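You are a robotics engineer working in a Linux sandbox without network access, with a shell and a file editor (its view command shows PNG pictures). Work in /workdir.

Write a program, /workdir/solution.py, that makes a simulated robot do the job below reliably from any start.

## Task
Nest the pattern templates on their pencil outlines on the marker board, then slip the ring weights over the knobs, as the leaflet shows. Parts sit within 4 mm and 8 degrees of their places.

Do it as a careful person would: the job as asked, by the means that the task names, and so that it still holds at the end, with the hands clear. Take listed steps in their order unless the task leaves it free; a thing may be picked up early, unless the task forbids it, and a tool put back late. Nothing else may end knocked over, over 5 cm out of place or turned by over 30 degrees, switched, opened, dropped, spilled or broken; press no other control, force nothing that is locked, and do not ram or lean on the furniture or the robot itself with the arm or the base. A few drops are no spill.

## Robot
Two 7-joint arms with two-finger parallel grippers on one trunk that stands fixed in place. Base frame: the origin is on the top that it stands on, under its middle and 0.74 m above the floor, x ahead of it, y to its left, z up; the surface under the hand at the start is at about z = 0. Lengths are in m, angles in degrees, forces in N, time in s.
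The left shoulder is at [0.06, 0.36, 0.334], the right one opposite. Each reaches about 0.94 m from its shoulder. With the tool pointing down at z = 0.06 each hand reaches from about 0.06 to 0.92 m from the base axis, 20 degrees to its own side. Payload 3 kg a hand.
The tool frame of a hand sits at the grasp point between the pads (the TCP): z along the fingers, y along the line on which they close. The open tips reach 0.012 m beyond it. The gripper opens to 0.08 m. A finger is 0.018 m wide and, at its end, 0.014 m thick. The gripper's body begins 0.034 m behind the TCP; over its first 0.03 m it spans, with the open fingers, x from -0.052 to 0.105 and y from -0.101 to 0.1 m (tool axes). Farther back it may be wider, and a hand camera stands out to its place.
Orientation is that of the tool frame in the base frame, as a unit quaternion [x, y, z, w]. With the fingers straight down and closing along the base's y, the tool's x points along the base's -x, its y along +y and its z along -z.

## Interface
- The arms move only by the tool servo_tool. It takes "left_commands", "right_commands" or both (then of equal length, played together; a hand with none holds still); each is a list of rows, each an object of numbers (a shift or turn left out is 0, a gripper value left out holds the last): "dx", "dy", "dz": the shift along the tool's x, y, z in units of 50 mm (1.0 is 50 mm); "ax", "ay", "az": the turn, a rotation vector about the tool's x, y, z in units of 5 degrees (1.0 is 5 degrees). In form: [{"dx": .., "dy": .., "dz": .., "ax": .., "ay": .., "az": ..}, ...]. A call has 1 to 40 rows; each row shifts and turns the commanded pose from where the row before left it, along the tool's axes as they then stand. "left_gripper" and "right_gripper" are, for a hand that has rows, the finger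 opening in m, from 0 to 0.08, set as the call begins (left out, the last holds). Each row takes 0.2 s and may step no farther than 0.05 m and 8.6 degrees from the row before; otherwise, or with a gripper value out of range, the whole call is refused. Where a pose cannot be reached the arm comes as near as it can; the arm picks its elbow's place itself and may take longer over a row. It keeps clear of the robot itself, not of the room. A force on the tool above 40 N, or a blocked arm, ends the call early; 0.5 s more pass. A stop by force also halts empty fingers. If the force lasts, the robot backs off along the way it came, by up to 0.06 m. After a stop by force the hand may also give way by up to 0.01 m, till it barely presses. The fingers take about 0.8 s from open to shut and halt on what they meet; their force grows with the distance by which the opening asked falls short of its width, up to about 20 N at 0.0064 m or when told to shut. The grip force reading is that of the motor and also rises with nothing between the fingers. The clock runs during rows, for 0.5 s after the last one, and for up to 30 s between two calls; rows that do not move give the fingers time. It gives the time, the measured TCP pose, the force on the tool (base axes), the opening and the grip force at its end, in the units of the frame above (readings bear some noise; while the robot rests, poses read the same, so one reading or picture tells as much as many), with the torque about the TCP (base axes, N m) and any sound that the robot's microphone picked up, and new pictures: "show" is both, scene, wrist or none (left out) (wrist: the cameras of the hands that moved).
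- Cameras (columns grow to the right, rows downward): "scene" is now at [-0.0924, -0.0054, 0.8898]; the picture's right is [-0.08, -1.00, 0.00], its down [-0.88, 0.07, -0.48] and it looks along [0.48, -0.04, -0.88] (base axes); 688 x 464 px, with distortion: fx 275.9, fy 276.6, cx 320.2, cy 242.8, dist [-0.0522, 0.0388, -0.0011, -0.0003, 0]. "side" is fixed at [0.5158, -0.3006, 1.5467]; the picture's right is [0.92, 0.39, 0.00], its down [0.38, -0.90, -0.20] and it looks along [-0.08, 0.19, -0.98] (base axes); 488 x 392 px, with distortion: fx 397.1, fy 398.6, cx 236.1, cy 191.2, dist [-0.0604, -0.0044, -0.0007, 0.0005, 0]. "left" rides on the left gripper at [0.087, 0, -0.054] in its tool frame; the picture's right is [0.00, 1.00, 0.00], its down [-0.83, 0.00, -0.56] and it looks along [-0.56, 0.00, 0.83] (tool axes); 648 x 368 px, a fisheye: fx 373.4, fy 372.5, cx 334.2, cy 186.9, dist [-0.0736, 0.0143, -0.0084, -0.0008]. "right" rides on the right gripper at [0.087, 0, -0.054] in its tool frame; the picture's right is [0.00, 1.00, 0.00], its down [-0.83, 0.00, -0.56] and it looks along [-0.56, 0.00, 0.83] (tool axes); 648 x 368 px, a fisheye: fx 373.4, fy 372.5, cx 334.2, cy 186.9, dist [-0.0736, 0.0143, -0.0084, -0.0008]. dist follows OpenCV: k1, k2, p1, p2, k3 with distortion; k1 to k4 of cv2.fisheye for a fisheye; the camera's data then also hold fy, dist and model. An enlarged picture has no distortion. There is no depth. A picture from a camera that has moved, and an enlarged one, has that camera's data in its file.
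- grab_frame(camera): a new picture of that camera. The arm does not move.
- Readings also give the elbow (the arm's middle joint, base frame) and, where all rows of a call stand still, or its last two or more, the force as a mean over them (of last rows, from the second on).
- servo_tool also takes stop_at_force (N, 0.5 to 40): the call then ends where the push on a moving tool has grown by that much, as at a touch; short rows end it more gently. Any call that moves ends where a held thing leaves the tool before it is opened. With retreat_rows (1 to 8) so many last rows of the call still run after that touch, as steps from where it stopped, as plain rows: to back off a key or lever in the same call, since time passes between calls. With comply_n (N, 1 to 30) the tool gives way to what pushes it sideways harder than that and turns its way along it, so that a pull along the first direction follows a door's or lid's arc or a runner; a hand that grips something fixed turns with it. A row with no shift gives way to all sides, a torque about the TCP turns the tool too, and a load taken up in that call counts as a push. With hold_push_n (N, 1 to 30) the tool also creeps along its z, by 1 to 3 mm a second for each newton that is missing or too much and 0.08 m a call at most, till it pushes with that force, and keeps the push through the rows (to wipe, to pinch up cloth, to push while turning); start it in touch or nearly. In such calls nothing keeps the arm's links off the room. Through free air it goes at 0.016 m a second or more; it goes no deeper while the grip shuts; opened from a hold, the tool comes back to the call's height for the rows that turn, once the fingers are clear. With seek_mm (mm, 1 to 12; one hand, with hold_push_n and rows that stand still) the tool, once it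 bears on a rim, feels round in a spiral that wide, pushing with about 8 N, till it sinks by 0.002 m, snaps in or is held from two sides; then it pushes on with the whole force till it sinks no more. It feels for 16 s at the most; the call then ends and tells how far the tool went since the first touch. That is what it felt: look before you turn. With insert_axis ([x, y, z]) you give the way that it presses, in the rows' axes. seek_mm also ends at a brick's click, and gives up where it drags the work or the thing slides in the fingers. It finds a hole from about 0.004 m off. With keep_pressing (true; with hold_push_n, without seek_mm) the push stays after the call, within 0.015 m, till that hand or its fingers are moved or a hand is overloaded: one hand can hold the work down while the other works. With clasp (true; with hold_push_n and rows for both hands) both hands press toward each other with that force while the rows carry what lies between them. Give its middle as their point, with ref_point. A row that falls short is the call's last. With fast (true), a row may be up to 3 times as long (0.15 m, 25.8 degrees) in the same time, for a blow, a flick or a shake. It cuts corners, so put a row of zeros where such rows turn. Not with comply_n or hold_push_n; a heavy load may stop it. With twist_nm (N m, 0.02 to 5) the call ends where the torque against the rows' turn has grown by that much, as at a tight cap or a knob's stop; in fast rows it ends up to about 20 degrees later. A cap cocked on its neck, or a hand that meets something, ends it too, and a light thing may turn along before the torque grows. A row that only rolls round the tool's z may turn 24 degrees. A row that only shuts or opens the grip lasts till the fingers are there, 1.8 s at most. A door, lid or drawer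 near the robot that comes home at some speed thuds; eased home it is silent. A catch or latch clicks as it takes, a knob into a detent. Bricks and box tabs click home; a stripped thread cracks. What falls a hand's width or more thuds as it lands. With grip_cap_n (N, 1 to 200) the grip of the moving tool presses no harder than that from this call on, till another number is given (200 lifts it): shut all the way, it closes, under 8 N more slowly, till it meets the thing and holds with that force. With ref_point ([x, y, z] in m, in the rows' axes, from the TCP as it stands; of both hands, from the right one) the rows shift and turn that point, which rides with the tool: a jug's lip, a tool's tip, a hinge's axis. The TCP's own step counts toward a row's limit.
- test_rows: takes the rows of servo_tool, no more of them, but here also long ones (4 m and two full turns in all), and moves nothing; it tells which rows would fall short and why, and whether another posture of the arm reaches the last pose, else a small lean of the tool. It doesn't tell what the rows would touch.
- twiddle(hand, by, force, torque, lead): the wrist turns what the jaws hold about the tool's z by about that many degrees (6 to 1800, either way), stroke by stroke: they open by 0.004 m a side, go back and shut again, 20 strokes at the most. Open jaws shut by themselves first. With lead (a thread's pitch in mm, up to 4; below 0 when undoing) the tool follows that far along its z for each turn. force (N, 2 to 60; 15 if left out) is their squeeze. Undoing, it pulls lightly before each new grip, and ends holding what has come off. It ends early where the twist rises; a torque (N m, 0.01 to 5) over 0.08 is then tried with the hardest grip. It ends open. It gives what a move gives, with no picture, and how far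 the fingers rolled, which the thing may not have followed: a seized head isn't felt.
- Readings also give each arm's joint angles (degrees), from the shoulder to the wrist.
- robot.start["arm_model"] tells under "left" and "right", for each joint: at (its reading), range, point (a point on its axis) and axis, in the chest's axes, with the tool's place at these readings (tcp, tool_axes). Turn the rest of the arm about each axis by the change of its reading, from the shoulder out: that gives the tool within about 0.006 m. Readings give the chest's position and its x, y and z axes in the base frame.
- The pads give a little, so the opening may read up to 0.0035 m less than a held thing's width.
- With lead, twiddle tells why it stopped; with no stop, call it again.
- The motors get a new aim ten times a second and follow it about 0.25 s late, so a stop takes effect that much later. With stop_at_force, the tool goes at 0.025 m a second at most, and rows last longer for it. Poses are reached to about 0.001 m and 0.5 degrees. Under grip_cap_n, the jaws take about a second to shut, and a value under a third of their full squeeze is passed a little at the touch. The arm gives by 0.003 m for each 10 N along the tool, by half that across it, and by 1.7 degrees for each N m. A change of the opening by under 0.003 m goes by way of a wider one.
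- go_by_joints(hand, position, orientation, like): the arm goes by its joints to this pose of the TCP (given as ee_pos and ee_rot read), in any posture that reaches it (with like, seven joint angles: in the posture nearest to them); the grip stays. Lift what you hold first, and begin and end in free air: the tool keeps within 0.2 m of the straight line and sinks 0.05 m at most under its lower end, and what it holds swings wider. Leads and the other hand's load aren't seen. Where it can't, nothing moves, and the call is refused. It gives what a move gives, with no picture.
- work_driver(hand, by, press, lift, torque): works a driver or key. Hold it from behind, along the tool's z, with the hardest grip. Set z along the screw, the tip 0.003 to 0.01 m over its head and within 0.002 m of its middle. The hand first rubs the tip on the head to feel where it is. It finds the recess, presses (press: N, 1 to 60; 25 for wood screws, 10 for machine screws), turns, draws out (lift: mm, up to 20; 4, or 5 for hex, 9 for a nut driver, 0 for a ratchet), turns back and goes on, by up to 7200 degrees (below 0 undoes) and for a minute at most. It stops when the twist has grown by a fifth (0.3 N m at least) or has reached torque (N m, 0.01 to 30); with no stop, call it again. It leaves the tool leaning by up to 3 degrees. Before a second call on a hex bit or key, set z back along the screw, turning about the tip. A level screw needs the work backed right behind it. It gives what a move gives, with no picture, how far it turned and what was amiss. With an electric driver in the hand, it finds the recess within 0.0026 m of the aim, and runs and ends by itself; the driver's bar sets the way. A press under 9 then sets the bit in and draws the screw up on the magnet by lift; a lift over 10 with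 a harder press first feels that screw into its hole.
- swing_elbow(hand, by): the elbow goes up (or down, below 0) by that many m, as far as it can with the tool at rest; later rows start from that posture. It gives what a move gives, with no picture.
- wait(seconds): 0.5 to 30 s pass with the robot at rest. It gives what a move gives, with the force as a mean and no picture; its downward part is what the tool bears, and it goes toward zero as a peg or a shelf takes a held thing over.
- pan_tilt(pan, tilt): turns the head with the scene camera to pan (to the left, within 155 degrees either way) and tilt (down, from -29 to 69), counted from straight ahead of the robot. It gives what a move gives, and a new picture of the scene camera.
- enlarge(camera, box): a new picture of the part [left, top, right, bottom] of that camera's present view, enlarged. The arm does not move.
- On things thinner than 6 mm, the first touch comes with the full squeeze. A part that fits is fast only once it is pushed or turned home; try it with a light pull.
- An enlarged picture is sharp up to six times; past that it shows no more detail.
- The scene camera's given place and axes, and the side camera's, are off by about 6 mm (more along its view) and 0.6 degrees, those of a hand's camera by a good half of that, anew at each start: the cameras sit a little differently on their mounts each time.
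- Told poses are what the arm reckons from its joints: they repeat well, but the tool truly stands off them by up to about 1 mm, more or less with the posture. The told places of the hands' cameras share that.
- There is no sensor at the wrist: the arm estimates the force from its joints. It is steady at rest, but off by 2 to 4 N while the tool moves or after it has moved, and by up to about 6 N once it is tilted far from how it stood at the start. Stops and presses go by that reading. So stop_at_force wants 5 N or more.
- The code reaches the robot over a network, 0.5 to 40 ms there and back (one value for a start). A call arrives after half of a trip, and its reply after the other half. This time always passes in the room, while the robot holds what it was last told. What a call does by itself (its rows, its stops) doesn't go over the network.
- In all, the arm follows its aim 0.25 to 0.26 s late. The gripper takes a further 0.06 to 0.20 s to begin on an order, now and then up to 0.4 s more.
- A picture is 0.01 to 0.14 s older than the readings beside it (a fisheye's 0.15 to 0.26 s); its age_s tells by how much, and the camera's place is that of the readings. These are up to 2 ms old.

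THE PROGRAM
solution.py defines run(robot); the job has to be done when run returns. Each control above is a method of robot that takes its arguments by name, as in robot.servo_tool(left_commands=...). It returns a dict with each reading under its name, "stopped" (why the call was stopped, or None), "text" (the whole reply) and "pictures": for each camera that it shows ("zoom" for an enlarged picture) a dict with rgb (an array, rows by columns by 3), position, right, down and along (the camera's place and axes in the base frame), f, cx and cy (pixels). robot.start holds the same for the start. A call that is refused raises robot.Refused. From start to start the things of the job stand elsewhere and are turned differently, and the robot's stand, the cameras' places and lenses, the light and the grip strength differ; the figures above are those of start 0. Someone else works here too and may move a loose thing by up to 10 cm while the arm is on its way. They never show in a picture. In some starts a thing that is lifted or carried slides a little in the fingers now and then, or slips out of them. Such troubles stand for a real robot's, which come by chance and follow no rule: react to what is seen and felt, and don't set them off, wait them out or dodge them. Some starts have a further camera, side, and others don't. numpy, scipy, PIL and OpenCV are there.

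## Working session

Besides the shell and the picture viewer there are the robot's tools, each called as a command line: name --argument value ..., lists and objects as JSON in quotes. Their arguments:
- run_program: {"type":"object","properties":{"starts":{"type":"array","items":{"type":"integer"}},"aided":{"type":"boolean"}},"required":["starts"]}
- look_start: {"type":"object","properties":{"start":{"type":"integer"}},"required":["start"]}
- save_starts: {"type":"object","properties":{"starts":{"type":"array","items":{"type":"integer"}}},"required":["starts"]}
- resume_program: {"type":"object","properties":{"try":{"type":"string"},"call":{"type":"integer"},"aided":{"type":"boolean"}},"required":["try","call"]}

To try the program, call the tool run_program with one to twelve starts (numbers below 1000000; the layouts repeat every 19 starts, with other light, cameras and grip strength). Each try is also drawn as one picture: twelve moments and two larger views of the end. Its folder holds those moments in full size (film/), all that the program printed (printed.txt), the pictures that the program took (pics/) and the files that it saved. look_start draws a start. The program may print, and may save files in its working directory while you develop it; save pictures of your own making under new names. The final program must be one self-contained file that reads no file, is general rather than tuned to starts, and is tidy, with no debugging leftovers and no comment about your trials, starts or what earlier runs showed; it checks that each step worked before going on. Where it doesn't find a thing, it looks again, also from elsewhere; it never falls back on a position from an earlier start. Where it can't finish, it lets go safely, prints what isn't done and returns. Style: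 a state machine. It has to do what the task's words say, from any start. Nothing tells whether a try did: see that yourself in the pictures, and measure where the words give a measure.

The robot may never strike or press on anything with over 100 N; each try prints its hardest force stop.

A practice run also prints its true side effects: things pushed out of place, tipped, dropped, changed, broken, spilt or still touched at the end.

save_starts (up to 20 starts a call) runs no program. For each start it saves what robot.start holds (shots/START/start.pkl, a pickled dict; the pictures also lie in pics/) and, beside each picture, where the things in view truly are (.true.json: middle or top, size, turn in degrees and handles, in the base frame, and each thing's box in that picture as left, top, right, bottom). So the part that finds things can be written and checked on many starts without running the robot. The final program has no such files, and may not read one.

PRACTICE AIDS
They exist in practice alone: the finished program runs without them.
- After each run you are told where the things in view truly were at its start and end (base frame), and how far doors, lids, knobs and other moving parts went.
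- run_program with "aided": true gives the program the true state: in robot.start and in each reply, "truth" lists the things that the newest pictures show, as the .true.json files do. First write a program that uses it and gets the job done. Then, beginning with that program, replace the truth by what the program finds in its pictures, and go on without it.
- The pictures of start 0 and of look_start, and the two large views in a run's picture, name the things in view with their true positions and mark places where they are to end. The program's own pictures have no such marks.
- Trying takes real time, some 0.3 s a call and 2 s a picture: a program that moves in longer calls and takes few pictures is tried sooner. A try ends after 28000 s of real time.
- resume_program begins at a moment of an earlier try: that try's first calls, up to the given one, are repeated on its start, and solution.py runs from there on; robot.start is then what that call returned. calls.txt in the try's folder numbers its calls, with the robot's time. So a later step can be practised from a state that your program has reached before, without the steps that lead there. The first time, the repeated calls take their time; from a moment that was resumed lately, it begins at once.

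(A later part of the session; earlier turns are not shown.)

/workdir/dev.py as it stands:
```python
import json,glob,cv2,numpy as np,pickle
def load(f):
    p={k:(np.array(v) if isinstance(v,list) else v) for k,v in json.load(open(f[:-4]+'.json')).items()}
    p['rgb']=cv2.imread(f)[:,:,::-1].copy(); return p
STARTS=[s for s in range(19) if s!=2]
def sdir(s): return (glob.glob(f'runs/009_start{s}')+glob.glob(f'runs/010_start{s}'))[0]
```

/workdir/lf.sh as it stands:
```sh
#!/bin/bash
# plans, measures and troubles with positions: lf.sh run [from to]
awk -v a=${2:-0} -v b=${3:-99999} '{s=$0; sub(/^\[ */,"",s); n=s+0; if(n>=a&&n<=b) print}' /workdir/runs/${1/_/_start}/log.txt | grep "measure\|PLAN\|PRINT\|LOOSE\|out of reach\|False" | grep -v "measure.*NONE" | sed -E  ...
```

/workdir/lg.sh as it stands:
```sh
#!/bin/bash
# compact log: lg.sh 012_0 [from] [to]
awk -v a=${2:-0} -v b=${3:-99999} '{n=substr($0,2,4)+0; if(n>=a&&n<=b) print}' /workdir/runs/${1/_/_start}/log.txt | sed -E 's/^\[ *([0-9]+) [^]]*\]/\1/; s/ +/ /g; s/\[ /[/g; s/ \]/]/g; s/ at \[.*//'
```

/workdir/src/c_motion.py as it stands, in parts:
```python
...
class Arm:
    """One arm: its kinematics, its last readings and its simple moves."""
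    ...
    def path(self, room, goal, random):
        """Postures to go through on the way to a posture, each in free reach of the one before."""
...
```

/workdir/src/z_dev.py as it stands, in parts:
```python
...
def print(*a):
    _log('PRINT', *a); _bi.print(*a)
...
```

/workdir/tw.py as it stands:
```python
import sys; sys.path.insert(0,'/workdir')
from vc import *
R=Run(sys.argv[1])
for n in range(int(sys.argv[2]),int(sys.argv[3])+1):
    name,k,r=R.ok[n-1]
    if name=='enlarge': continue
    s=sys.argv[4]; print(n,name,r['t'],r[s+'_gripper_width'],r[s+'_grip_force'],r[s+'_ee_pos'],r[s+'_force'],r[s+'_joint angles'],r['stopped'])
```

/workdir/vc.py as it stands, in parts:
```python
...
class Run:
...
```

```bash
cd /workdir; ./lg.sh 026_20004 | awk '{s=$0; sub(/^\[ */,"",s); n=s+0; if(n>=261&&n<=288) print}' | cut -c1-170; python3 vc.py 026_20004 265 270 275 280; python3 tw.py 026_20004 265 287 right
```

```text
261 board v261 sup 0.89 d [-0.23 -0.26 -0.13] [0.04 0.08 0.14]
261 SEAT vent gusset [0.92] face 1.00 [0. 0.01 0.] [0. 0. 0.55] misfit 0.27
261 CHOOSE
261 PLAN diamond gusset right cost 5.87 lean 47 from [158.02 -244.55 0.] to [286.12 48.] slot [8. 3. 38. 168. 1. 56. 3.]
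261 APPROACH
263 go right [158.02 -244.55 75.2] [8. 3. 38. 168. 1. 56. 3.] dq 3.1
265 measure v265 diamond gusset [1.0] face 1.00 c 1.00 d [-1.7 0.82 -0.] [0. -0. 0.03]
265 GRASP
268 CARRY
269 go right [286.18 48.13 75.3] [60. 37. 4. 106. -10. 84. -5.] dq 1.0
269 SET_DOWN
271 load v271 sup 0.53 d [-0.01 -0.04 -0.] [-0.01 0. 1.18]
271 board v271 sup 0.99 d [-0.28 -0.54 -0.25] [-0. 0.04 -0.06]
271 LOAD vs goal [-0.59 0.18 44.05] [0.41 0.06 0.9] misfit 1.04 w 12.8 F -1.2
273 servo_tool stopped in row 6 (right hand): the force on the tool changed by as much as was asked; the commanded pose now lies on the row's line, as far along as the to
273 SETTLE False 0 [0.71 -0.08 4.85] [0.21 -0.41 -0.14] h 4.6
274 arrival [0.92 -0.08 0.53] [0.1 -0.11 -0.06]
276 load v276 sup 0.60 d [0.29 -0.09 -0.] [-0.01 -0.01 1.8]
276 board v276 sup 0.95 d [0.08 0.11 -0.14] [-0. 0.04 -0.]
276 LOAD vs goal [0.17 -0.14 44.13] [0.24 -0.46 1.69] misfit 0.97 w 12.8 F -0.9
278 servo_tool stopped in row 5 (right hand): the force on the tool changed by as much as was asked; the commanded pose now lies on the row's line, as far along as the to
278 SETTLE False 0 [0.78 -0.43 5.03] [0.07 -0.42 -0.06] h 4.9
281 load v281 sup 0.63 d [0.06 -0.02 -0.] [-0. -0. 0.56]
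281 board v281 sup 0.95 d [0.06 -0.29 -0.19] [-0. 0.04 -0.]
281 LOAD vs goal [0.52 -0.18 43.67] [0.22 -0.48 0.42] misfit 0.73 w 12.8 F -1.8
283 servo_tool stopped in row 5 (right hand): the force on the tool changed by as much as was asked; the commanded pose now lies on the row's line, as far along as the to
283 SETTLE False 0 [-0.47 -0.49 4.87] [0.29 0.06 -0.12] h 4.7
284 PRINT SET_DOWN: the diamond gusset does not go into its place
284 RECOVER
286 CARRY
287 go_by_joints stopped (right hand): the held thing left the tool; the commanded pose is now the measured one []
287 go right [430.36 -389.22 81.31] [-4. 24. 8. 130. -20. 73. -8.] dq 1.5
287 PRINT CARRY: the right arm did not finish its move (stopped (right hand): the held thing left the tool; the commanded pose is now the measured one)
287 RECOVER
265 part 1.0 65 65 [ 156.34 -245.42   -0.     -0.      0.     53.15]
266 servo_tool 415.2 0.0241 0.1 [0.1566, -0.2456, 0.0224] [-0.4, -1.1, 1.7] [10.5, 19.6, 29.2, 164.8, -13.7, 46.6, 13.1] None
267 servo_tool 416.5 0.0128 31.6 [0.1567, -0.2456, 0.0225] [-0.9, -1.2, 1.5] [10.4, 19.6, 29.2, 164.8, -13.6, 46.6, 13.1] None
268 servo_tool 418.6 0.0128 31.8 [0.1566, -0.2459, 0.0753] [1.0, 0.4, -2.2] [8.0, 3.3, 37.8, 168.0, 0.8, 56.4, 2.8] None
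269 go_by_joints 421.2 0.0128 31.5 [0.2863, 0.0483, 0.075] [1.1, -1.9, -1.6] [59.3, 37.5, 5.5, 105.3, -10.6, 84.6, -4.6] None
270 wait 422.3 0.0128 31.7 [0.2864, 0.0481, 0.0751] [1.7, -2.0, -1.2] [59.2, 37.4, 5.5, 105.4, -10.6, 84.5, -4.6] None
272 servo_tool 424.8 0.0128 31.9 [0.2864, 0.0488, 0.0414] [0.1, -0.7, 0.4] [59.2, 41.7, 5.3, 103.9, -10.7, 81.9, -3.2] None
273 servo_tool 426.6 0.0128 32.3 [0.2867, 0.0492, 0.0359] [-0.5, -0.4, 0.2] [58.9, 42.1, 5.4, 104.1, -10.6, 80.8, -3.5] stopped in row 6 (right hand): the force on the tool changed by as much as was asked; the commanded pose now lies on the row's line, as far along as the tool got
274 servo_tool 428.5 0.0128 31.8 [0.2865, 0.0482, 0.0754] [1.4, -0.8, -0.6] [58.5, 37.2, 6.0, 105.7, -10.2, 84.0, -4.0] None
275 wait 429.5 0.0128 32.5 [0.2865, 0.0483, 0.0753] [1.0, -0.9, -0.9] [58.5, 37.2, 6.0, 105.6, -10.3, 84.1, -4.0] None
277 servo_tool 432.2 0.0128 32.7 [0.2861, 0.0475, 0.041] [0.0, -0.8, 1.2] [58.5, 41.6, 5.7, 104.1, -10.2, 81.8, -2.4] None
278 servo_tool 433.8 0.0128 31.8 [0.2868, 0.0489, 0.0362] [-0.4, -1.8, 0.6] [58.2, 42.1, 5.8, 104.0, -9.8, 80.9, -2.5] stopped in row 5 (right hand): the force on the tool changed by as much as was asked; the commanded pose now lies on the row's line, as far along as the tool got
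279 servo_tool 435.8 0.0128 32.1 [0.2864, 0.0488, 0.0748] [-1.4, -1.5, -1.6] [57.8, 37.4, 6.4, 105.4, -9.4, 84.2, -3.0] None
280 wait 436.8 0.0128 32.2 [0.2865, 0.0489, 0.0748] [-1.3, -1.3, -1.8] [57.8, 37.4, 6.3, 105.4, -9.4, 84.2, -3.0] None
282 servo_tool 439.3 0.0128 31.9 [0.2856, 0.0479, 0.041] [0.0, -1.2, 0.2] [58.0, 41.7, 6.1, 104.0, -9.8, 81.9, -1.8] None
283 servo_tool 441.0 0.0128 32.0 [0.2868, 0.0481, 0.036] [1.0, -1.3, 1.5] [57.7, 42.4, 6.2, 103.6, -9.8, 81.6, -2.2] stopped in row 5 (right hand): the force on the tool changed by as much as was asked; the commanded pose now lies on the row's line, as far along as the tool got
284 servo_tool 442.9 0.0128 31.7 [0.2871, 0.0483, 0.0753] [-0.5, -1.5, -2.5] [57.3, 37.7, 6.7, 104.9, -9.4, 85.0, -2.6] None
285 wait 444.4 0.0128 31.7 [0.2871, 0.0484, 0.0751] [-0.7, -1.2, -2.4] [57.3, 37.8, 6.7, 104.9, -9.4, 84.9, -2.6] None
286 wait 445.9 0.0128 32.4 [0.2871, 0.0484, 0.0751] [-0.6, -1.2, -2.2] [57.3, 37.8, 6.7, 104.9, -9.4, 84.9, -2.6] None
287 go_by_joints 449.0 0.0 24.1 [0.4329, -0.3811, 0.0815] [0.2, 1.0, -0.7] [-2.8, 23.7, 7.1, 129.3, -19.5, 73.3, -8.9] stopped (right hand): the held thing left the tool; the commanded pose is now the measured oneTraceback (most recent call last):
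  File "/workdir/vc.py", line 62, in <module>
    if im is None: im=cv2.resize(R.pic(n)['rgb'][:,:,::-1],None,fx=2,fy=2)
                                 ~~~~~^^^
  File "/workdir/vc.py", line 18, in pic
    def pic(s,n): return load(s.files[n])
                              ~~~~~~~^^^
KeyError: 270
```

View /tmp/a.png

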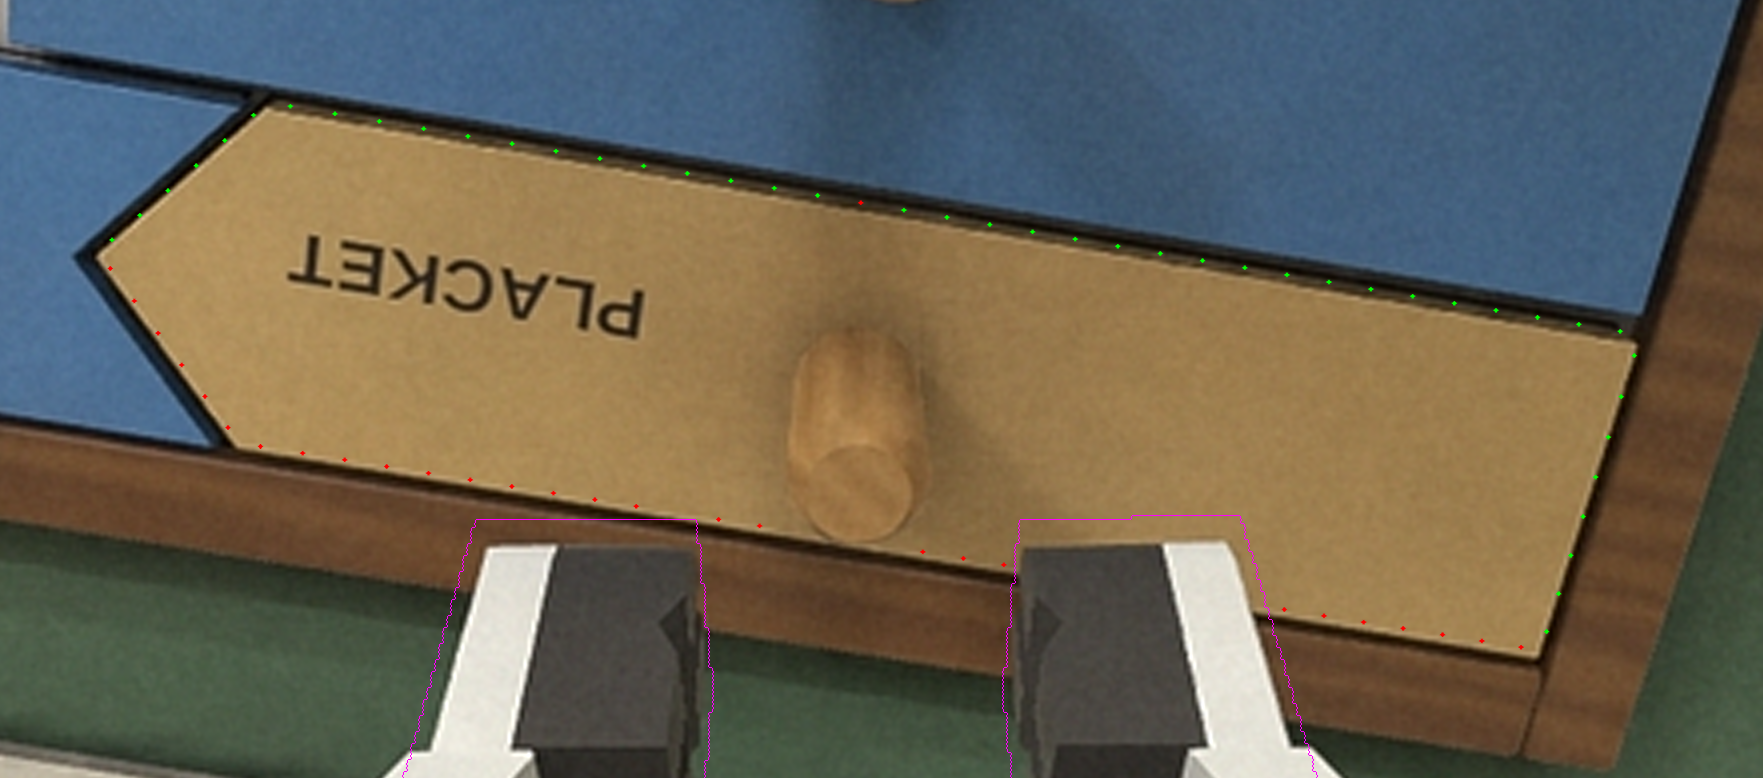

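```bash
cd /workdir && python3 vc.py 026_20004 265 271 276 281
```

```text
265 part 1.0 65 65 [ 156.34 -245.42   -0.     -0.      0.     53.15]
271 part 0.53 24 36 [286.24  47.94  52.6    0.37   0.05  86.49]
271 board 0.99 119 119 [282.51  -3.33  -0.25  -0.     0.04 175.6 ]
276 part 0.6 24 35 [286.52  48.62  52.79   0.19  -0.46  87.29]
276 board 0.95 121 126 [282.42  -3.39  -0.14  -0.     0.04 175.6 ]
281 part 0.63 25 35 [286.56  49.28  52.29   0.18  -0.48  86.01]
281 board 0.95 118 124 [282.39  -3.07  -0.19  -0.     0.04 175.59]
```

View /tmp/a.png

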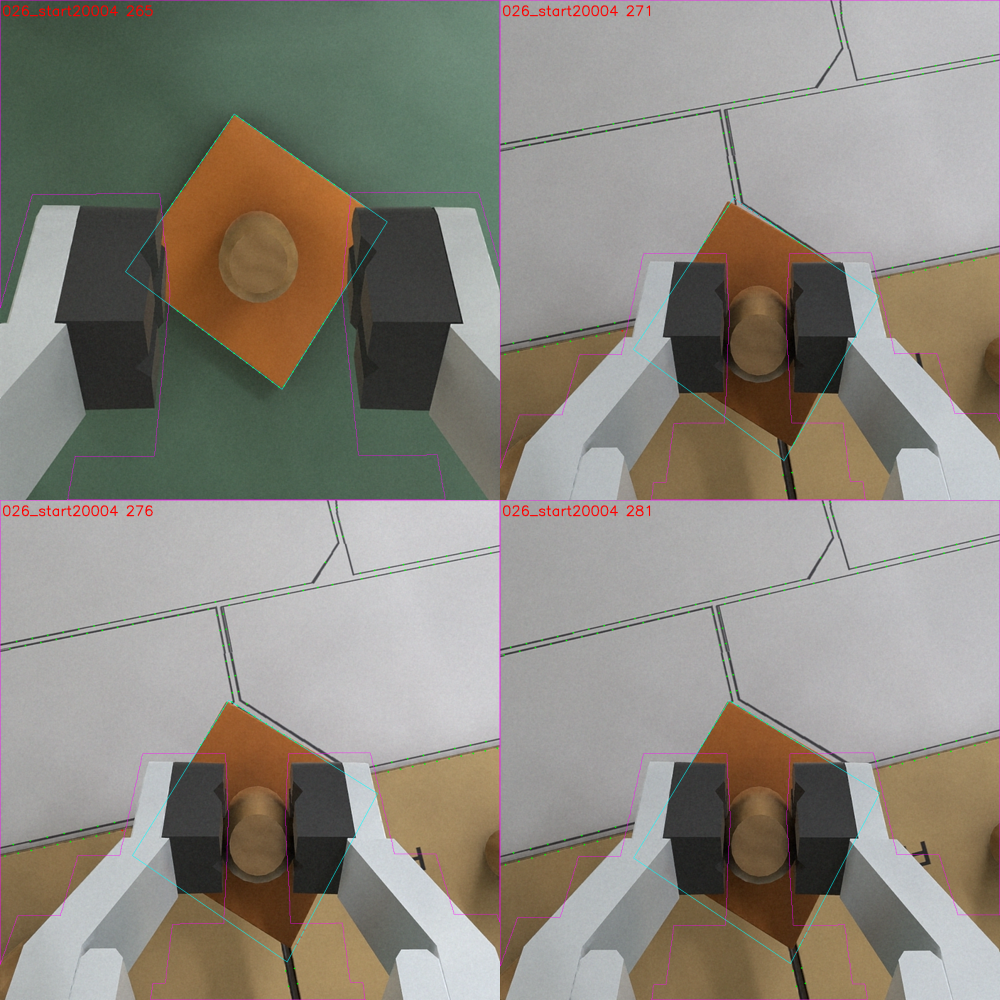

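```bash
cd /workdir && cat src/c_motion.py
```

```text
# ------------------------------------------------------------------------------ the arms, the room

UPPER_ARM, FOREARM, ELBOW_OFFSET = 0.316, 0.384, 0.0825
WRIST_TO_TOOL = np.array([-0.088, 0, 0.207])
JOINT_OFFSETS = {3: (ELBOW_OFFSET, 0, UPPER_ARM), 4: (-ELBOW_OFFSET, 0, FOREARM), 6: WRIST_TO_TOOL}
COLUMN_RADIUS, COLUMN_OFFSET = 0.096, np.array([5 * MM, -7.5 * MM])
SHOULDER_HUBS, HUB_RADIUS = np.array([(0, 0.07, 0), (0, -0.07, 0)]), 0.07
WIDE_OPEN = 0.08
GRIP_GAP, TRAVEL_GAP = 2 * MM, 9 * MM
KNOB_TOP_Z = PAPER_Z + FLAP.height
CARRY_Z = KNOB_TOP_Z + 14 * MM
TOUCH_FORCE = 10


def spheres_along(*rods):
    """Spheres, as rows of x, y, z and radius, that fill rods given by their two ends and radius."""
    return np.vstack([np.linspace((*a, r), (*b, r), 1 + int(np.ceil(np.linalg.norm(np.subtract(a, b)) / r)))
                      for a, b, r in rods])


def carried(poses, spheres):
    centres = apply(poses, spheres[:, :3])
    return np.concatenate([centres, np.broadcast_to(spheres[:, 3:], centres.shape[:-1] + (1,))], -1)


LINKS = {
    1: spheres_along(((0, 0.04, 0.07), (0, 0, 0.17), 0.06)),
    2: spheres_along(((0, 0, 0.216), (0, 0, 0.256), 0.06), ((0.0825, 0.02, 0.316), (0.0825, 0.06, 0.316), 0.06)),
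    3: spheres_along(((0, -0.02, 0), (0, -0.06, 0), 0.06), ((-0.0825, 0, 0.06), (-0.0825, 0, 0.1), 0.062)),
    4: spheres_along(((0, 0, -0.22), (0, 0.04, -0.185), 0.06), ((0, 0.08, -0.13), (0, 0.095, -0.06), 0.042),
                     ((0, 0.055, 0), (0, 0.075, 0), 0.062)),
    5: spheres_along(((0, 0, 0), (-0.04, 0, 0), 0.052), ((-0.08, 0, 0.01), (-0.08, 0, -0.035), 0.055)),
}
HAND_BODY = spheres_along(
    *(((x, -0.092, -0.048), (x, 0.092, -0.048), 0.013) for x in (-0.008, 0.008)),
    ((0, -0.078, -0.072), (0, 0.078, -0.072), 0.028), ((0, -0.075, -0.095), (0, 0.075, -0.095), 0.032),
    ((0, -0.07, -0.13), (0, 0.07, -0.13), 0.037), ((0, 0, -0.13), (0, 0, -0.16), 0.048),
    *(((-0.043, y, -0.061), (-0.043, y, -0.08), 0.013) for y in (-0.007, 0.007)),
    ((0.03, 0, -0.1), (0.08, 0, -0.078), 0.013), ((0.094, -0.002, -0.072), (0.094, 0.002, -0.072), 0.021))
HAND_BOUNDS = spheres_along(((0.01, -0.03, -0.06), (0.01, 0.03, -0.06), 0.105))


def hand_spheres(width):
    rods = [rod for x, s in product((-0.0055, 0.0055), (-1, 1)) for rod in (
        ((x, s * (width / 2 + 0.004), 0.006), (x, s * (width / 2 + 0.011), 0.006), 0.004),
        ((x, s * (width / 2 + 0.009), -0.002), (x, s * (width / 2 + 0.021), -0.028), 0.006))]
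    return np.vstack([HAND_BODY, spheres_along(*rods)])


def part_spheres(kind):
    """Spheres that fill a part's plate."""
    border = border_points(kind.outline[::1 + len(kind.outline) // 20], 9 * MM)[0]
    points = np.vstack([border, 0.7 * border[::2], 0.35 * border[::3]])
    return at_height(at_height(points, 2 * MM), 2 * MM)


def outside_both(a, b):
    """The distance from a body that is the overlap of two, from the distances along their normals."""
    return np.hypot(np.maximum(a, 0), np.maximum(b, 0)) + np.minimum(np.maximum(a, b), 0)


def easiest_route(nodes, effort, free):
    """The nodes that lead from the first to the second by free legs, or None."""
    cleared = set()
    for liking_for_short_legs in np.linspace(1, 5, 500):
        route, before = [1], dijkstra(effort ** liking_for_short_legs, indices=0, return_predecessors=True)[1]
        while route[0] > 0:
            route.insert(0, before[route[0]])
        if route[0] < 0:
            break
        for a, b in zip(route, route[1:]):
            if (a, b) not in cleared and not free(nodes[a], nodes[b]):
                effort[a, b] = effort[b, a] = np.inf
                break
            cleared.add((a, b))
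        else:
            return nodes[route[1:]]
    return None


class Room:
    """What the arms keep clear of. The table stands in a corner, with a side table to its right."""
    CELL, CORNER, SHAPE = 1.5 * MM, np.array([-0.25, -1.0]), (1334, 800)

    def __init__(self, table, half_size, leaflet, trays):
        self.table, self.half_size, self.leaflet, self.trays = table, half_size, leaflet, trays
        self.layers = {}

    def table_outline(self):
        return apply(self.table, at_height(rectangle(*self.half_size), 0))[:, :2]

    def leaflet_corners(self):
        ridge = [(LEAFLET_HEIGHT / np.tan(LEAFLET_SLOPE), y, LEAFLET_HEIGHT) for y in LEAFLET_FOOT[1:3, 1]]
        return apply(self.leaflet, np.vstack([at_height(LEAFLET_FOOT, 0), ridge]))

    def rims(self, board):
        """For the board and each tray: its outer and inner outline, and the heights of its rim and its floor."""
        frame = (apply(board, at_height(outline, 0))[:, :2] for outline in (BOARD_OUTSIDE, BOARD_INSIDE))
        return [(*frame, FRAME_Z, PAPER_Z)] + [
            (tray, tray + unit(tray.mean(0) - tray) * TRAY_RIM_WIDTH * np.sqrt(2), TRAY_RIM_Z, TRAY_FLOOR_Z)
            for tray in self.trays]

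    def surfaces(self, board, parts):
        """The outlines and heights of what a part may lie on, each before those that it covers."""
        surfaces = [(part.plate()[:, :2], part.plate()[:, 2].mean()) for part in parts if part.kind is not RING]
        for outer, inner, rim, floor in self.rims(board):
            surfaces += [(inner, floor), (outer, rim)]
        return surfaces

    def floor(self, board, point, parts=()):
        """The height of the surface under a point."""
        heights = (z for outline, z in self.surfaces(board, parts) if distance_outside(outline, [point])[0] < 2 * MM)
        return next(heights, 0.0)

    def lies_across_edge(self, board, part, others):
        edges = np.vstack([border_points(outline, 4 * MM)[0] for outline, _ in self.surfaces(board, others)])
        return distance_outside(part.plate()[:, :2], edges).min() < -2.5 * MM

    def furnish(self, board, parts):
        """Map, for each height, the distance to the things on the table that are so high."""
        shapes = []
        for outer, inner, rim, floor in self.rims(board):
            shapes += [([outer, inner], rim), ([outer], floor)]
        for part in parts:
            plate, handle = part.plate(), part.handle()
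            hull = cv2.convexHull(handle[:, :2].astype(np.float32))[:, 0]
            shapes += [([plate], plate[:, 2].mean()), ([hull], handle[:, 2].max())]
        masks = {}
        for outlines, height in shapes:
            mask = masks.setdefault(round(height, 3), np.ones(self.SHAPE, np.uint8))
            corners = [np.round((o[:, :2] - self.CORNER) / self.CELL * 16).astype(np.int32) for o in outlines]
            cv2.fillPoly(mask, corners, 0, shift=4)
        self.layers = {z: self.CELL * cv2.distanceTransform(mask, cv2.DIST_L2, 5) for z, mask in masks.items()}

    def fixtures_gap(self, points):
        """The distance from the walls, the side table's things, the leaflet and the camera post."""
        x, y, z = np.moveaxis(apply(np.linalg.inv(self.table), points), -1, 0)
        gaps = [self.half_size[0] - x, self.half_size[1] - y, outside_both(y + self.half_size[1] + 0.04, z - 0.15)]
        x, y, z = np.moveaxis(apply(np.linalg.inv(self.leaflet), points), -1, 0)
        face = np.maximum(z * np.cos(LEAFLET_SLOPE) - x * np.sin(LEAFLET_SLOPE), z - LEAFLET_HEIGHT)
        gaps.append(outside_both(face, np.abs(y) - LEAFLET_FOOT[0, 1]))
        x, y, z = np.moveaxis(points, -1, 0)
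        clamp = np.minimum(outside_both(np.abs(x) - 0.08, np.abs(y) - 0.026), np.hypot(x, y) - 0.048)
        gaps += [outside_both(clamp, z - 0.112), np.hypot(np.maximum(x, 0), y) - 0.025]
        return np.min(gaps, 0) - 4 * MM

    def gap(self, spheres, headroom):
        """How far each sphere stays from all things but those that it passes over by the headroom."""
        points, radii = spheres[..., :3], spheres[..., 3]
        gaps = self.fixtures_gap(points)
        low = points[..., 2] - radii < max(self.layers, default=0) + headroom
        z, lowest = points[low, 2], (points[..., 2] - radii)[low]
        column, row = np.clip(np.round((points[low, :2] - self.CORNER) / self.CELL).astype(int),
                              0, np.array(self.SHAPE[::-1]) - 1).T
        nearest = np.where(lowest < headroom, np.minimum(gaps[low], z), gaps[low])
        for height, distances in self.layers.items():
            distance = np.hypot(distances[row, column], np.maximum(z - height, 0))
            nearest = np.where(lowest < height + headroom, np.minimum(nearest, distance), nearest)
        gaps[low] = nearest
        return gaps - radii


class Arm:
    """One arm: its kinematics, its last readings and its simple moves."""

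    def __init__(self, robot, side):
        model = robot.start["arm_model"][side]
        self.robot, self.side = robot, side
        self.shoulder = np.array(robot.start["chest position"]) + model["point"][0]
        self.column = self.shoulder[:2] + COLUMN_OFFSET * (1, np.sign(self.shoulder[1]))
        self.mirror = np.sign(model["axis"][0][2])
        self.signs = np.where(np.arange(7) % 2, 1, self.mirror)
        self.lowest, self.highest = np.radians(model["range"]).T
        self.camera = Camera(robot.start["pictures"][side])
        self.other = None
        self.load, self.slack = np.zeros((0, 4)), 0.0
        self.unreached = []
        self.note(robot.start)
        self.parking, self.commanded = self.posture, self.tool

    def frames(self, postures):
        frames, frame = [], make_pose(np.eye(3), self.shoulder)
        for joint, angles in enumerate((postures * self.signs).T):
            frame = frame @ make_pose(rot(2 - joint % 2, angles), JOINT_OFFSETS.get(joint, (0, 0, 0)))
            frames.append(frame)
        return frames

    def solve(self, tools, rolls, flipped):
        """The joint angles for tool poses, given the last joint and the wrist's side; NaN if there are none."""
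        wrist = tools[..., :3, :3] @ rot(2, -rolls * self.mirror)
        reach = tools[..., :3, 3] - wrist @ WRIST_TO_TOOL - self.shoulder
        upper, fore = np.hypot(UPPER_ARM, ELBOW_OFFSET), np.hypot(FOREARM, ELBOW_OFFSET)
        with np.errstate(invalid="ignore", divide="ignore"):
            elbow = (np.arccos((np.sum(reach ** 2, -1) - upper ** 2 - fore ** 2) / (2 * upper * fore))
                     + np.arctan2(ELBOW_OFFSET, UPPER_ARM) + np.arctan2(ELBOW_OFFSET, FOREARM))
            across = ELBOW_OFFSET * (np.cos(elbow) - 1) - UPPER_ARM * np.sin(elbow)
            along = ELBOW_OFFSET * np.sin(elbow) + UPPER_ARM * np.cos(elbow) + FOREARM
            x, y, z = np.moveaxis(np.einsum("...ji,...j->...i", wrist, reach), -1, 0)
            twist = np.arcsin(-y / across)
            twist = np.where(flipped, np.copysign(np.pi, twist) - twist, twist)
            bend = (np.arctan2(across * np.cos(twist), along) - np.arctan2(x, z) + np.pi / 2) % (2 * np.pi) - np.pi / 2
            ball = wrist @ rot(1, -bend) @ rot(2, -twist) @ rot(1, -elbow)
            way = np.copysign(1, -ball[..., 2, 0])
            angles = (np.arctan2(way * ball[..., 1, 2], way * ball[..., 0, 2]), way * np.arccos(ball[..., 2, 2]),
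                      np.arctan2(way * ball[..., 2, 1], -way * ball[..., 2, 0]),
                      elbow, twist, bend, rolls * self.mirror)
        return np.stack(np.broadcast_arrays(*angles), -1) * self.signs

    def strain(self, postures):
        """How awkward postures are; infinite at the limits of the joints."""
        spare = np.minimum(postures - self.lowest, self.highest - postures)
        strain = np.sum(ramp(spare, 25 * DEG, 3 * DEG) ** 2, -1) + np.abs(postures[..., [2, 4]]) @ (0.7, 0.5)
        strain += 4 * ramp(np.abs(postures[..., 4]), 60 * DEG, 120 * DEG) + 4 * np.sin(postures[..., 1:3]).prod(-1) ** 2
        strain += 2 * ramp(postures[..., 3], 166 * DEG, 170 * DEG) + 3 * ramp(postures[..., 3], 58 * DEG, 42 * DEG)
        strain += 3 * ramp(postures[..., 5], 8 * DEG, -15 * DEG)
        for posture in self.unreached:
            strain += 3 * ramp(np.linalg.norm(postures - posture, axis=-1), 45 * DEG, 0)
        return np.where((spare > 3 * DEG).all(-1), strain, np.inf)

    def bodies(self, postures):
        """The spheres of the links, and the poses of the tool."""
        frames = self.frames(postures)
        links = [carried(frames[joint], spheres * (1, self.mirror, 1, 1)) for joint, spheres in LINKS.items()]
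        return np.concatenate(links, -2), frames[-1]

    def gaps(self, room, spheres, headroom, own_column=True):
        """How far each sphere stays from the room, the columns and the parked other arm."""
        points, distances = spheres[..., :3], []
        for arm in [self.other, self][:1 + own_column]:
            off_axis = np.linalg.norm(points[..., :2] - arm.column, axis=-1)
            radius = COLUMN_RADIUS + (arm is not self) * np.where(points[..., 2] > 0.2, 0.05, 0.01)
            distances.append(outside_both(off_axis - radius, points[..., 2] - 0.5))
        links, tool = self.other.bodies(self.other.parking)
        other = np.vstack([links, carried(tool, HAND_BOUNDS)])
        from_other = cdist(points.reshape(-1, 3), other[:, :3]) - other[:, 3] - 0.02
        distances.append(from_other.min(1).reshape(points.shape[:-1]))
        return np.minimum(room.gap(spheres, headroom), np.min(distances, 0) - spheres[..., 3])

    def link_gaps(self, room, postures):
        """How far each sphere of the links stays from all things, the arm's own shoulder among them."""
        links, forearm = self.bodies(postures)[0], slice(-len(LINKS[4]) - len(LINKS[5]), None)
        gaps = self.gaps(room, links, TRAVEL_GAP, own_column=False)
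        hubs = apply(self.frames(postures)[0], SHOULDER_HUBS)
        from_hubs = np.linalg.norm(links[:, forearm, None, :3] - hubs[:, None], axis=-1).min(-1)
        gaps[:, forearm] = np.minimum(gaps[:, forearm], from_hubs - links[:, forearm, 3] - HUB_RADIUS)
        return gaps

    def travel_gaps(self, room, postures):
        """The centres of the spheres of the arm and its load, twice: with their gaps, and with their headroom."""
        links, tools = self.bodies(postures)
        hand = carried(tools, np.vstack([hand_spheres(self.width), self.load]))
        spheres = np.hstack([hand, links])
        gaps = np.hstack([self.gaps(room, hand, TRAVEL_GAP), self.link_gaps(room, postures)])
        headroom = spheres[..., 2] - spheres[..., 3] - self.slack - KNOB_TOP_Z
        return np.hstack([spheres, spheres])[..., :3], np.hstack([gaps, headroom])

    def best_postures(self, room, tools, width, lift=0.0):
        """For each tool pose, the cost of coming down to it by the lift, and the posture to begin in."""
        costs, postures = np.full(len(tools), np.inf), np.zeros((len(tools), 7))
        gaps = np.min([self.gaps(room, carried(raised(tools, height), hand_spheres(width)), GRIP_GAP).min(1)
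                       for height in {0.0, lift}], 0)
        toward = np.einsum("nji,nj->ni", tools[:, :3, :3], self.shoulder - tools[:, :3, 3])
        rolls = np.arange(0, 360, 7.5) * DEG - self.mirror * np.arctan2(toward[:, 1], toward[:, 0])[:, None]
        rolls = (rolls - self.lowest[6]) % (2 * np.pi) + self.lowest[6]
        index, roll, flipped = np.nonzero(np.broadcast_to(gaps[:, None, None] > GRIP_GAP, rolls.shape + (2,)))
        down, up = (self.solve(raised(tools[index], height), rolls[index, roll], flipped) for height in (0.0, lift))
        strain = np.maximum(self.strain(down), self.strain(up))
        keep = (strain < 10) & (np.abs(up - down)[:, 3:].max(1) < 30 * DEG)
        if keep.any():
            index, down, up = index[keep], down[keep], up[keep]
            link_gaps = np.min([self.link_gaps(room, end).min(1) for end in (down, up)], 0)
            cost = strain[keep] + 2 * ramp(gaps[index], 0.02, GRIP_GAP) ** 2 + 3 * ramp(link_gaps, 0.05, 0.01) ** 2
            cost[link_gaps < 0.01] = np.inf
            worst_first = np.argsort(-cost)
            costs[index[worst_first]], postures[index[worst_first]] = cost[worst_first], up[worst_first]
        return costs, postures

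    def path(self, room, goal, random):
        """Postures to go through on the way to a posture, each in free reach of the one before."""
        ends = np.array([self.posture, goal])
        (end_points, end_gaps), end_tools = self.travel_gaps(room, ends), self.frames(ends)[-1]

        def free(a, b):
            postures = np.linspace(a, b, 2 + int(np.abs(b - a) @ (0.7, 0.7, 0.5, 0.5, 0.3, 0.3, 0.15) / 0.012))
            tools = self.frames(postures)[-1]
            swerve = np.linalg.norm(tools[:, :3, 3] - np.linspace(*tools[[0, -1], :3, 3], len(tools)), axis=1)
            tips = (tools[:, 2, :3] @ end_tools[:, 2, :3].T).max(1).min() < np.cos(20 * DEG)
            if swerve.max() > 0.12 or (tips and len(self.load)):
                return False
            points, gaps = self.travel_gaps(room, postures)
            near_end = 1 - ramp(np.linalg.norm(points[:, None] - end_points, axis=-1), 0, 0.1) ** 2
            return (gaps > TRAVEL_GAP - (near_end * np.maximum(TRAVEL_GAP + MM - end_gaps, 0)).max(1)).all()

        if free(*ends):
            return [goal]
        for _ in range(3):
            nodes = np.vstack([ends, self.stopovers(room, ends, random)])
            heights = self.frames(nodes)[-1][:, 2, 3] * (len(self.load) > 0)
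            effort = cdist(nodes, nodes, w=(1, 1, 0.6, 1, 0.5, 0.5, 0.3)) + 0.15 + 4 * (heights + heights[:, None])
            route = easiest_route(nodes, effort, free)
            if route is not None:
                return route
        raise Trouble(f"no free way for the {self.side} arm")

    def stopovers(self, room, ends, random, count=200):
        """Free postures between two others, and close to each."""
        tools, shares = self.frames(ends)[-1], random.random((count, 1))
        turns = random.uniform(-np.pi, np.pi, count) * random.choice((0.25, 1), count)
        detours = np.c_[random.normal(0, 0.09, (count, 2)), random.exponential(0.02 if len(self.load) else 0.05, count)]
        vias = make_pose(rot(2, turns) @ tools[np.arange(count) % 2, :3, :3],
                         tools[0, :3, 3] * shares + tools[1, :3, 3] * (1 - shares) + detours)
        vias = np.vstack([vias] + [raised(tools, height) for height in (0.02, 0.07, 0.15, 0.25)])
        costs, postures = self.best_postures(room, vias, self.width)
        jolted = np.repeat(ends, 40, 0) + random.normal(0, 1, (80, 7)) * random.uniform(2, 10, (80, 1)) * DEG
        nodes = np.vstack([postures[np.isfinite(costs)], jolted[np.isfinite(self.strain(jolted))]])
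        return nodes[self.travel_gaps(room, nodes)[1].min(1) > TRAVEL_GAP]

    def droop(self, tools):
        """How far the load hangs under the height that it is carried at, at the most, in these tool poses."""
        spheres = carried(tools, self.load)
        return np.max(CARRY_Z + self.slack - spheres[..., 2] + spheres[..., 3], initial=0.0)

    def hoist(self):
        """Lift the load straight up to the height that it is carried at, unless that would cramp the arm."""
        higher = raised(self.tool, self.droop(self.tool))
        posture = self.solve(higher, self.posture[6], abs(self.posture[4]) > np.pi / 2)
        if self.droop(self.tool) > 4 * MM and self.strain(posture) < self.strain(self.posture) + 1:
            self.ease((higher, 0.008))

    def way_out(self, room, lift):
        """The nearest pose, just off the table, from which the load rises clear of anything that overhangs it."""
        steps = np.vstack([circle(distance, 12) for distance in (0, 0.01, 0.02, 0.03, 0.04)])
        tools = np.array([flat_pose(*step, 2 * MM) @ self.tool for step in steps])
        rises = self.gaps(room, carried(raised(tools, lift), self.load), 0).min(1) > 0
        slides = np.minimum(room.gap(carried(tools, self.load), 0).min(1),
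                            self.gaps(room, carried(tools, hand_spheres(self.width)), 0).min(1)) > 0
        return tools[0 if rises[0] else np.argmax(rises & slides)]

    def note(self, reply):
        self.posture = np.radians(reply[self.side + "_joint angles"])
        rotation = Rotation.from_quat(reply[self.side + "_ee_rot"])
        self.tool = make_pose(rotation.as_matrix(), reply[self.side + "_ee_pos"])
        self.width = reply[self.side + "_gripper_width"]

    def note_move(self, reply, goal):
        """Take the readings after a move; tells why it fell short, if it did."""
        self.note(reply)
        distance, angle = difference(self.tool, goal)
        reason = reply["stopped"] or ("out of reach" if distance > 5 * MM or angle > 3 * DEG else None)
        self.commanded = self.tool if reason or "out of reach" in reply["text"] else goal
        return reason

    def check_arrival(self, reply, goal):
        reason = self.note_move(reply, goal)
        if reason:
            raise Trouble(f"the {self.side} arm did not finish its move ({reason})")

    def go(self, posture, splits=3):
        """Go to a posture by the joints; a way that is refused is tried in halves."""
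        goal = self.frames(posture)[-1]
        try:
            reply = self.robot.go_by_joints(hand=self.side, position=goal[:3, 3].tolist(),
                                            orientation=Rotation.from_matrix(goal[:3, :3]).as_quat().tolist(),
                                            like=np.degrees(posture).tolist())
        except self.robot.Refused:
            if not splits:
                raise
            for stop in ((self.posture + posture) / 2, posture):
                self.go(stop, splits - 1)
        else:
            self.check_arrival(reply, goal)

    def rows(self, legs):
        """Servo rows in straight lines through poses, each given with the longest step toward it."""
        rows, pose = [], self.commanded
        for goal, step in legs:
            distance, angle = difference(pose, goal)
            count = int(np.clip(np.ceil(max(distance, 0.15 * angle) / step), 1, 40 // len(legs)))
            turn = Rotation.from_matrix(pose[:3, :3].T @ goal[:3, :3]).as_rotvec() / count
            for done in range(count):
                shift = (goal - pose)[:3, 3] @ pose[:3, :3] @ Rotation.from_rotvec(turn * done).as_matrix() / count
                units = np.r_[shift / (50 * MM), turn / (5 * DEG)]
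                rows.append(dict(zip(("dx", "dy", "dz", "ax", "ay", "az"), units.tolist())))
            pose = goal
        return {self.side + "_commands": rows}

    def servo(self, *legs, **options):
        self.check_arrival(self.robot.servo_tool(**self.rows(legs), **options), legs[-1][0])

    def ease(self, *legs):
        """Go slowly through poses, as far as the arm reaches or until there is a light touch."""
        self.note_move(self.robot.servo_tool(**self.rows(legs), stop_at_force=TOUCH_FORCE), legs[-1][0])

    def made_good(self, aim, share=1.0):
        """The pose to command for a share of the way to an aim, given how the arm now stands off its command."""
        change = np.linalg.solve(self.tool, aim)
        turn = Rotation.from_rotvec(share * Rotation.from_matrix(change[:3, :3]).as_rotvec())
        return self.commanded @ make_pose(turn.as_matrix(), share * change[:3, 3])

    def set_fingers(self, width):
        still = {self.side + "_commands": [{"dx": 0.0}] * 3, self.side + "_gripper": float(width)}
        self.note(self.robot.servo_tool(**still))

    def rest(self, seconds=0.5):
        self.note(self.robot.wait(seconds=seconds))

    def look(self, points=None):
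        """Come to rest and take an enlarged picture of these points, or a wide one."""
        self.rest()
        camera = self.camera
        box = (camera.wide_box() if points is None else
               camera.box_around(apply(np.linalg.inv(self.tool @ CAMERA_ON_TOOL @ camera.mount), points)))
        picture = self.robot.enlarge(camera=self.side, box=box)["pictures"]["zoom"]
        return View(picture, camera, self.tool[:3, 3], self.width)
```

```bash
cd /workdir && ./lf.sh 026_20002 | grep -v "measure" | head -24; cat tway.py | head -40
```

```text
86 LOOSE 16 ['cuff', 'diam', 'plac', 'pock', 'pock', 'pock', 'pock', 'ring', 'ring', 'ring', 'ring', 'ring', 'slee', 'vent', 'vent', 'zip ']
86 PLAN pocket flap right cost 0.5 lean 0 from [275. 167.5 6.] to [281.2 -25.9] slot [68. 28. 0. 123. 0. 29. 68.]
105 PLAN pocket flap left cost 1.2 lean 22 from [361.6 321.8 6.] to [283.9 -163.0] slot [16. 5. -8. 158. -0. 39. -2.]
130 PLAN vent gusset right cost 8.9 lean 53 from [171.3 -299.0 0.] to [310.3 32.9] slot [8. 5. 7. 169. 11. 59. 2.]
136 PRINT APPROACH: it found no way there; nothing moved
154 LOOSE 14 ['cuff', 'diam', 'plac', 'pock', 'pock', 'ring', 'ring', 'ring', 'ring', 'ring', 'slee', 'vent', 'vent', 'zip ']
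163 PLAN vent gusset right cost 9.4 lean 53 from [171.3 -299.0 0.] to [310.5 33.0] slot [101. 26. -72. 167. 38. 71. -20.]
167 PRINT APPROACH: it found no way there; nothing moved
188 LOOSE 14 ['cuff', 'diam', 'plac', 'pock', 'pock', 'ring', 'ring', 'ring', 'ring', 'ring', 'slee', 'vent', 'vent', 'zip ']
192 PLAN vent gusset right cost 9.4 lean 53 from [171.3 -299.0 0.] to [310.4 33.3] slot [73. 9. -53. 168. 21. 61. -5.]
196 PRINT APPROACH: it found no way there; nothing moved
214 LOOSE 14 ['cuff', 'diam', 'plac', 'pock', 'pock', 'ring', 'ring', 'ring', 'ring', 'ring', 'slee', 'vent', 'vent', 'zip ']
218 PLAN vent gusset right cost 9.9 lean 53 from [171.3 -299.0 0.] to [310.4 33.3] slot [-46. 9. 57. 169. 2. 58. 10.]
222 PRINT APPROACH: it found no way there; nothing moved
242 LOOSE 14 ['cuff', 'diam', 'plac', 'pock', 'pock', 'ring', 'ring', 'ring', 'ring', 'ring', 'slee', 'vent', 'vent', 'zip ']
246 PLAN vent gusset right cost 10.0 lean 53 from [139.7 -448.9 0.] to [310.5 33.2] slot [-12. 4. -20. 171. -12. 58. -3.]
251 PRINT APPROACH: it found no way there; nothing moved
273 LOOSE 14 ['cuff', 'diam', 'plac', 'pock', 'pock', 'ring', 'ring', 'ring', 'ring', 'ring', 'slee', 'vent', 'vent', 'zip ']
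277 PLAN vent gusset right cost 9.9 lean 53 from [139.8 -449.1 0.] to [310.3 33.2] slot [-57. 5. 18. 170. -11. 59. 0.]
298 PLAN vent gusset right cost 10.1 lean 53 from [171.3 -299.0 0.] to [316.5 -220.3] slot [6. 6. 28. 168. -10. 60. 2.]
302 PLAN vent gusset right cost 10.5 lean 57 from [170.2 -297.8 0.] to [316.5 -220.3] slot [40. 8. 1. 166. -10. 63. -1.]
321 PLAN diamond gusset right cost 0.6 lean 12 from [408.8 -541.7 6.] to [313.3 -93.7] slot [-35. 11. 7. 149. 0. 32. 7.]
340 PLAN pocket flap left cost 2.7 lean 32 from [274.7 321.5 6.] to [342.0 -24.3] slot [34. -0. -24. 166. 0. 46. 0.]
360 PLAN pocket flap left cost 6.3 lean 47 from [155.9 220.4 0.] to [363.9 218.8] SPARE [32. 4. 13. 166. 11. 57. 4.]
import tplan,sys,pickle
from tplan import *
_p=Arm.path
def path(s,room,goal,rnd):
    try: return _p(s,room,goal,rnd)
    except Trouble:
        pts,g=s.travel_gaps(room,np.array([s.posture,goal]))
        print('FAIL',np.degrees(s.posture).round(),np.degrees(goal).round(),'load',len(s.load),[ (int(x.argmin()),round(x.min()*1000,1)) for x in g],len(HAND_BODY),g.shape,'leaflet',room.leaflet[:2,3],round(yaw_of(room.leaflet)/DEG),room.table_outline()[0])
        s.robot=s.other.robot=None; pickle.dump((s,room,goal),open(f'/tmp/way{sys.argv[1]}.pkl','wb')); sys.exit()
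Arm.path=path
exec(open('tplan.py').read().split("if __name__=='__main__':")[1].replace('\n  ','\n'))
```

```bash
cd /workdir && cat > /tmp/q.py <<'E'
import sys; sys.path.insert(0,'/workdir')
from vc import *
import glob
from types import SimpleNamespace as NS
rows=[]
for d in sorted(glob.glob('runs/02[1-6]_*')):
    if not os.path.exists(d+'/rec.pkl'): continue
    R=Run(d); arms={s:Arm(NS(start=R.start),s) for s in('left','right')}
    cur={s:np.array(R.start[s+'_joint angles']) for s in arms}
    for r in R.rec:
        name,kw,rep=r[:3]
        if name=='go_by_joints':
            s=kw['hand']; like=np.array(kw['like'])
            rows.append((d[5:],s,cur[s],like,rep if isinstance(rep,str) else None,None if isinstance(rep,str) else np.array(rep[s+'_joint angles']),np.array(kw['position'])-arms[s].shoulder,arms[s]))
        if not isinstance(rep,str):
            for s in arms:
                if s+'_joint angles' in rep: cur[s]=np.array(rep[s+'_joint angles'])
for a in set(r[-1] for r in rows): a.robot=None
pickle.dump(rows,open('/tmp/goes.pkl','wb'))
np.set_printoptions(precision=0,suppress=True,linewidth=200)
for r in rows:
    if r[4] and np.abs(r[2]-r[3]).max()<30: print(r[0],r[1][0],r[2],r[3],r[6]*1000,r[4][:30])
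print(len(rows),sum(r[4] is not None for r in rows))
E
python3 /tmp/q.py | sed 's/  */ /g'
```

```text
024_start52 r [-13. -11. -11. 149. -8. 79. -9.] [-11. 4. -21. 171. -12. 58. -3.] [ 78. -88. -259.] it found no way there; nothing
024_start52 r [-15. -4. -13. 160. -10. 68. -6.] [-11. 4. -21. 171. -12. 58. -3.] [ 78. -88. -259.] it found no way there; nothing
024_start52 r [-16. 0. -14. 165. -11. 63. -5.] [-11. 4. -21. 171. -12. 58. -3.] [ 78. -88. -259.] it found no way there; nothing
025_start5011 r [-13. -11. -10. 149. -9. 79. -9.] [-11. 4. -21. 171. -12. 58. -3.] [ 79. -89. -259.] it found no way there; nothing
025_start5011 r [-15. -3. -13. 160. -10. 68. -6.] [-11. 4. -21. 171. -12. 58. -3.] [ 79. -89. -259.] it found no way there; nothing
025_start5011 r [-16. 0. -14. 165. -11. 63. -5.] [-11. 4. -21. 171. -12. 58. -3.] [ 79. -89. -259.] it found no way there; nothing
026_start20002 r [ -4. -11. 4. 148. 3. 80. -7.] [ 8. 5. 7. 169. 11. 59. 2.] [ 111. 61. -259.] it found no way there; nothing
026_start20002 r [ 0. -3. 8. 158. 7. 69. -2.] [ 8. 5. 7. 169. 11. 59. 2.] [ 111. 61. -259.] it found no way there; nothing
026_start20002 r [ 2. 1. 10. 164. 9. 64. 0.] [ 8. 5. 7. 169. 11. 59. 2.] [ 111. 61. -259.] it found no way there; nothing
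026_start20002 r [ 83. 20. -52. 156. 28. 72. -15.] [101. 26. -72. 167. 38. 71. -20.] [ 111. 61. -259.] it found no way there; nothing
026_start20002 r [ 89. 20. -60. 162. 31. 70. -15.] [101. 26. -72. 167. 38. 71. -20.] [ 111. 61. -259.] it found no way there; nothing
026_start20002 r [ 54. 7. -24. 147. 10. 70. -2.] [ 73. 9. -53. 168. 21. 61. -5.] [ 111. 61. -259.] it found no way there; nothing
026_start20002 r [ 61. 7. -36. 158. 15. 66. -3.] [ 73. 9. -53. 168. 21. 61. -5.] [ 111. 61. -259.] it found no way there; nothing
026_start20002 r [ 64. 8. -41. 163. 17. 63. -4.] [ 73. 9. -53. 168. 21. 61. -5.] [ 111. 61. -259.] it found no way there; nothing
026_start20002 r [-24. 8. 42. 158. 1. 64. 8.] [-46. 9. 57. 169. 2. 58. 10.] [ 111. 61. -259.] it found no way there; nothing
026_start20002 r [-33. 8. 48. 164. 2. 61. 8.] [-46. 9. 57. 169. 2. 58. 10.] [ 111. 61. -259.] it found no way there; nothing
026_start20002 r [ 10. 4. -25. 160. -9. 64. -3.] [-12. 4. -20. 171. -12. 58. -3.] [ 80. -89. -259.] it found no way there; nothing
026_start20002 r [ 5. 4. -29. 166. -10. 60. -4.] [-12. 4. -20. 171. -12. 58. -3.] [ 80. -89. -259.] it found no way there; nothing
026_start20011 r [-48. 3. 8. 170. -11. 55. -1.] [-36. 4. -16. 171. -12. 58. -3.] [ 45. -108. -259.] it found no way there; nothing
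6240 32
```

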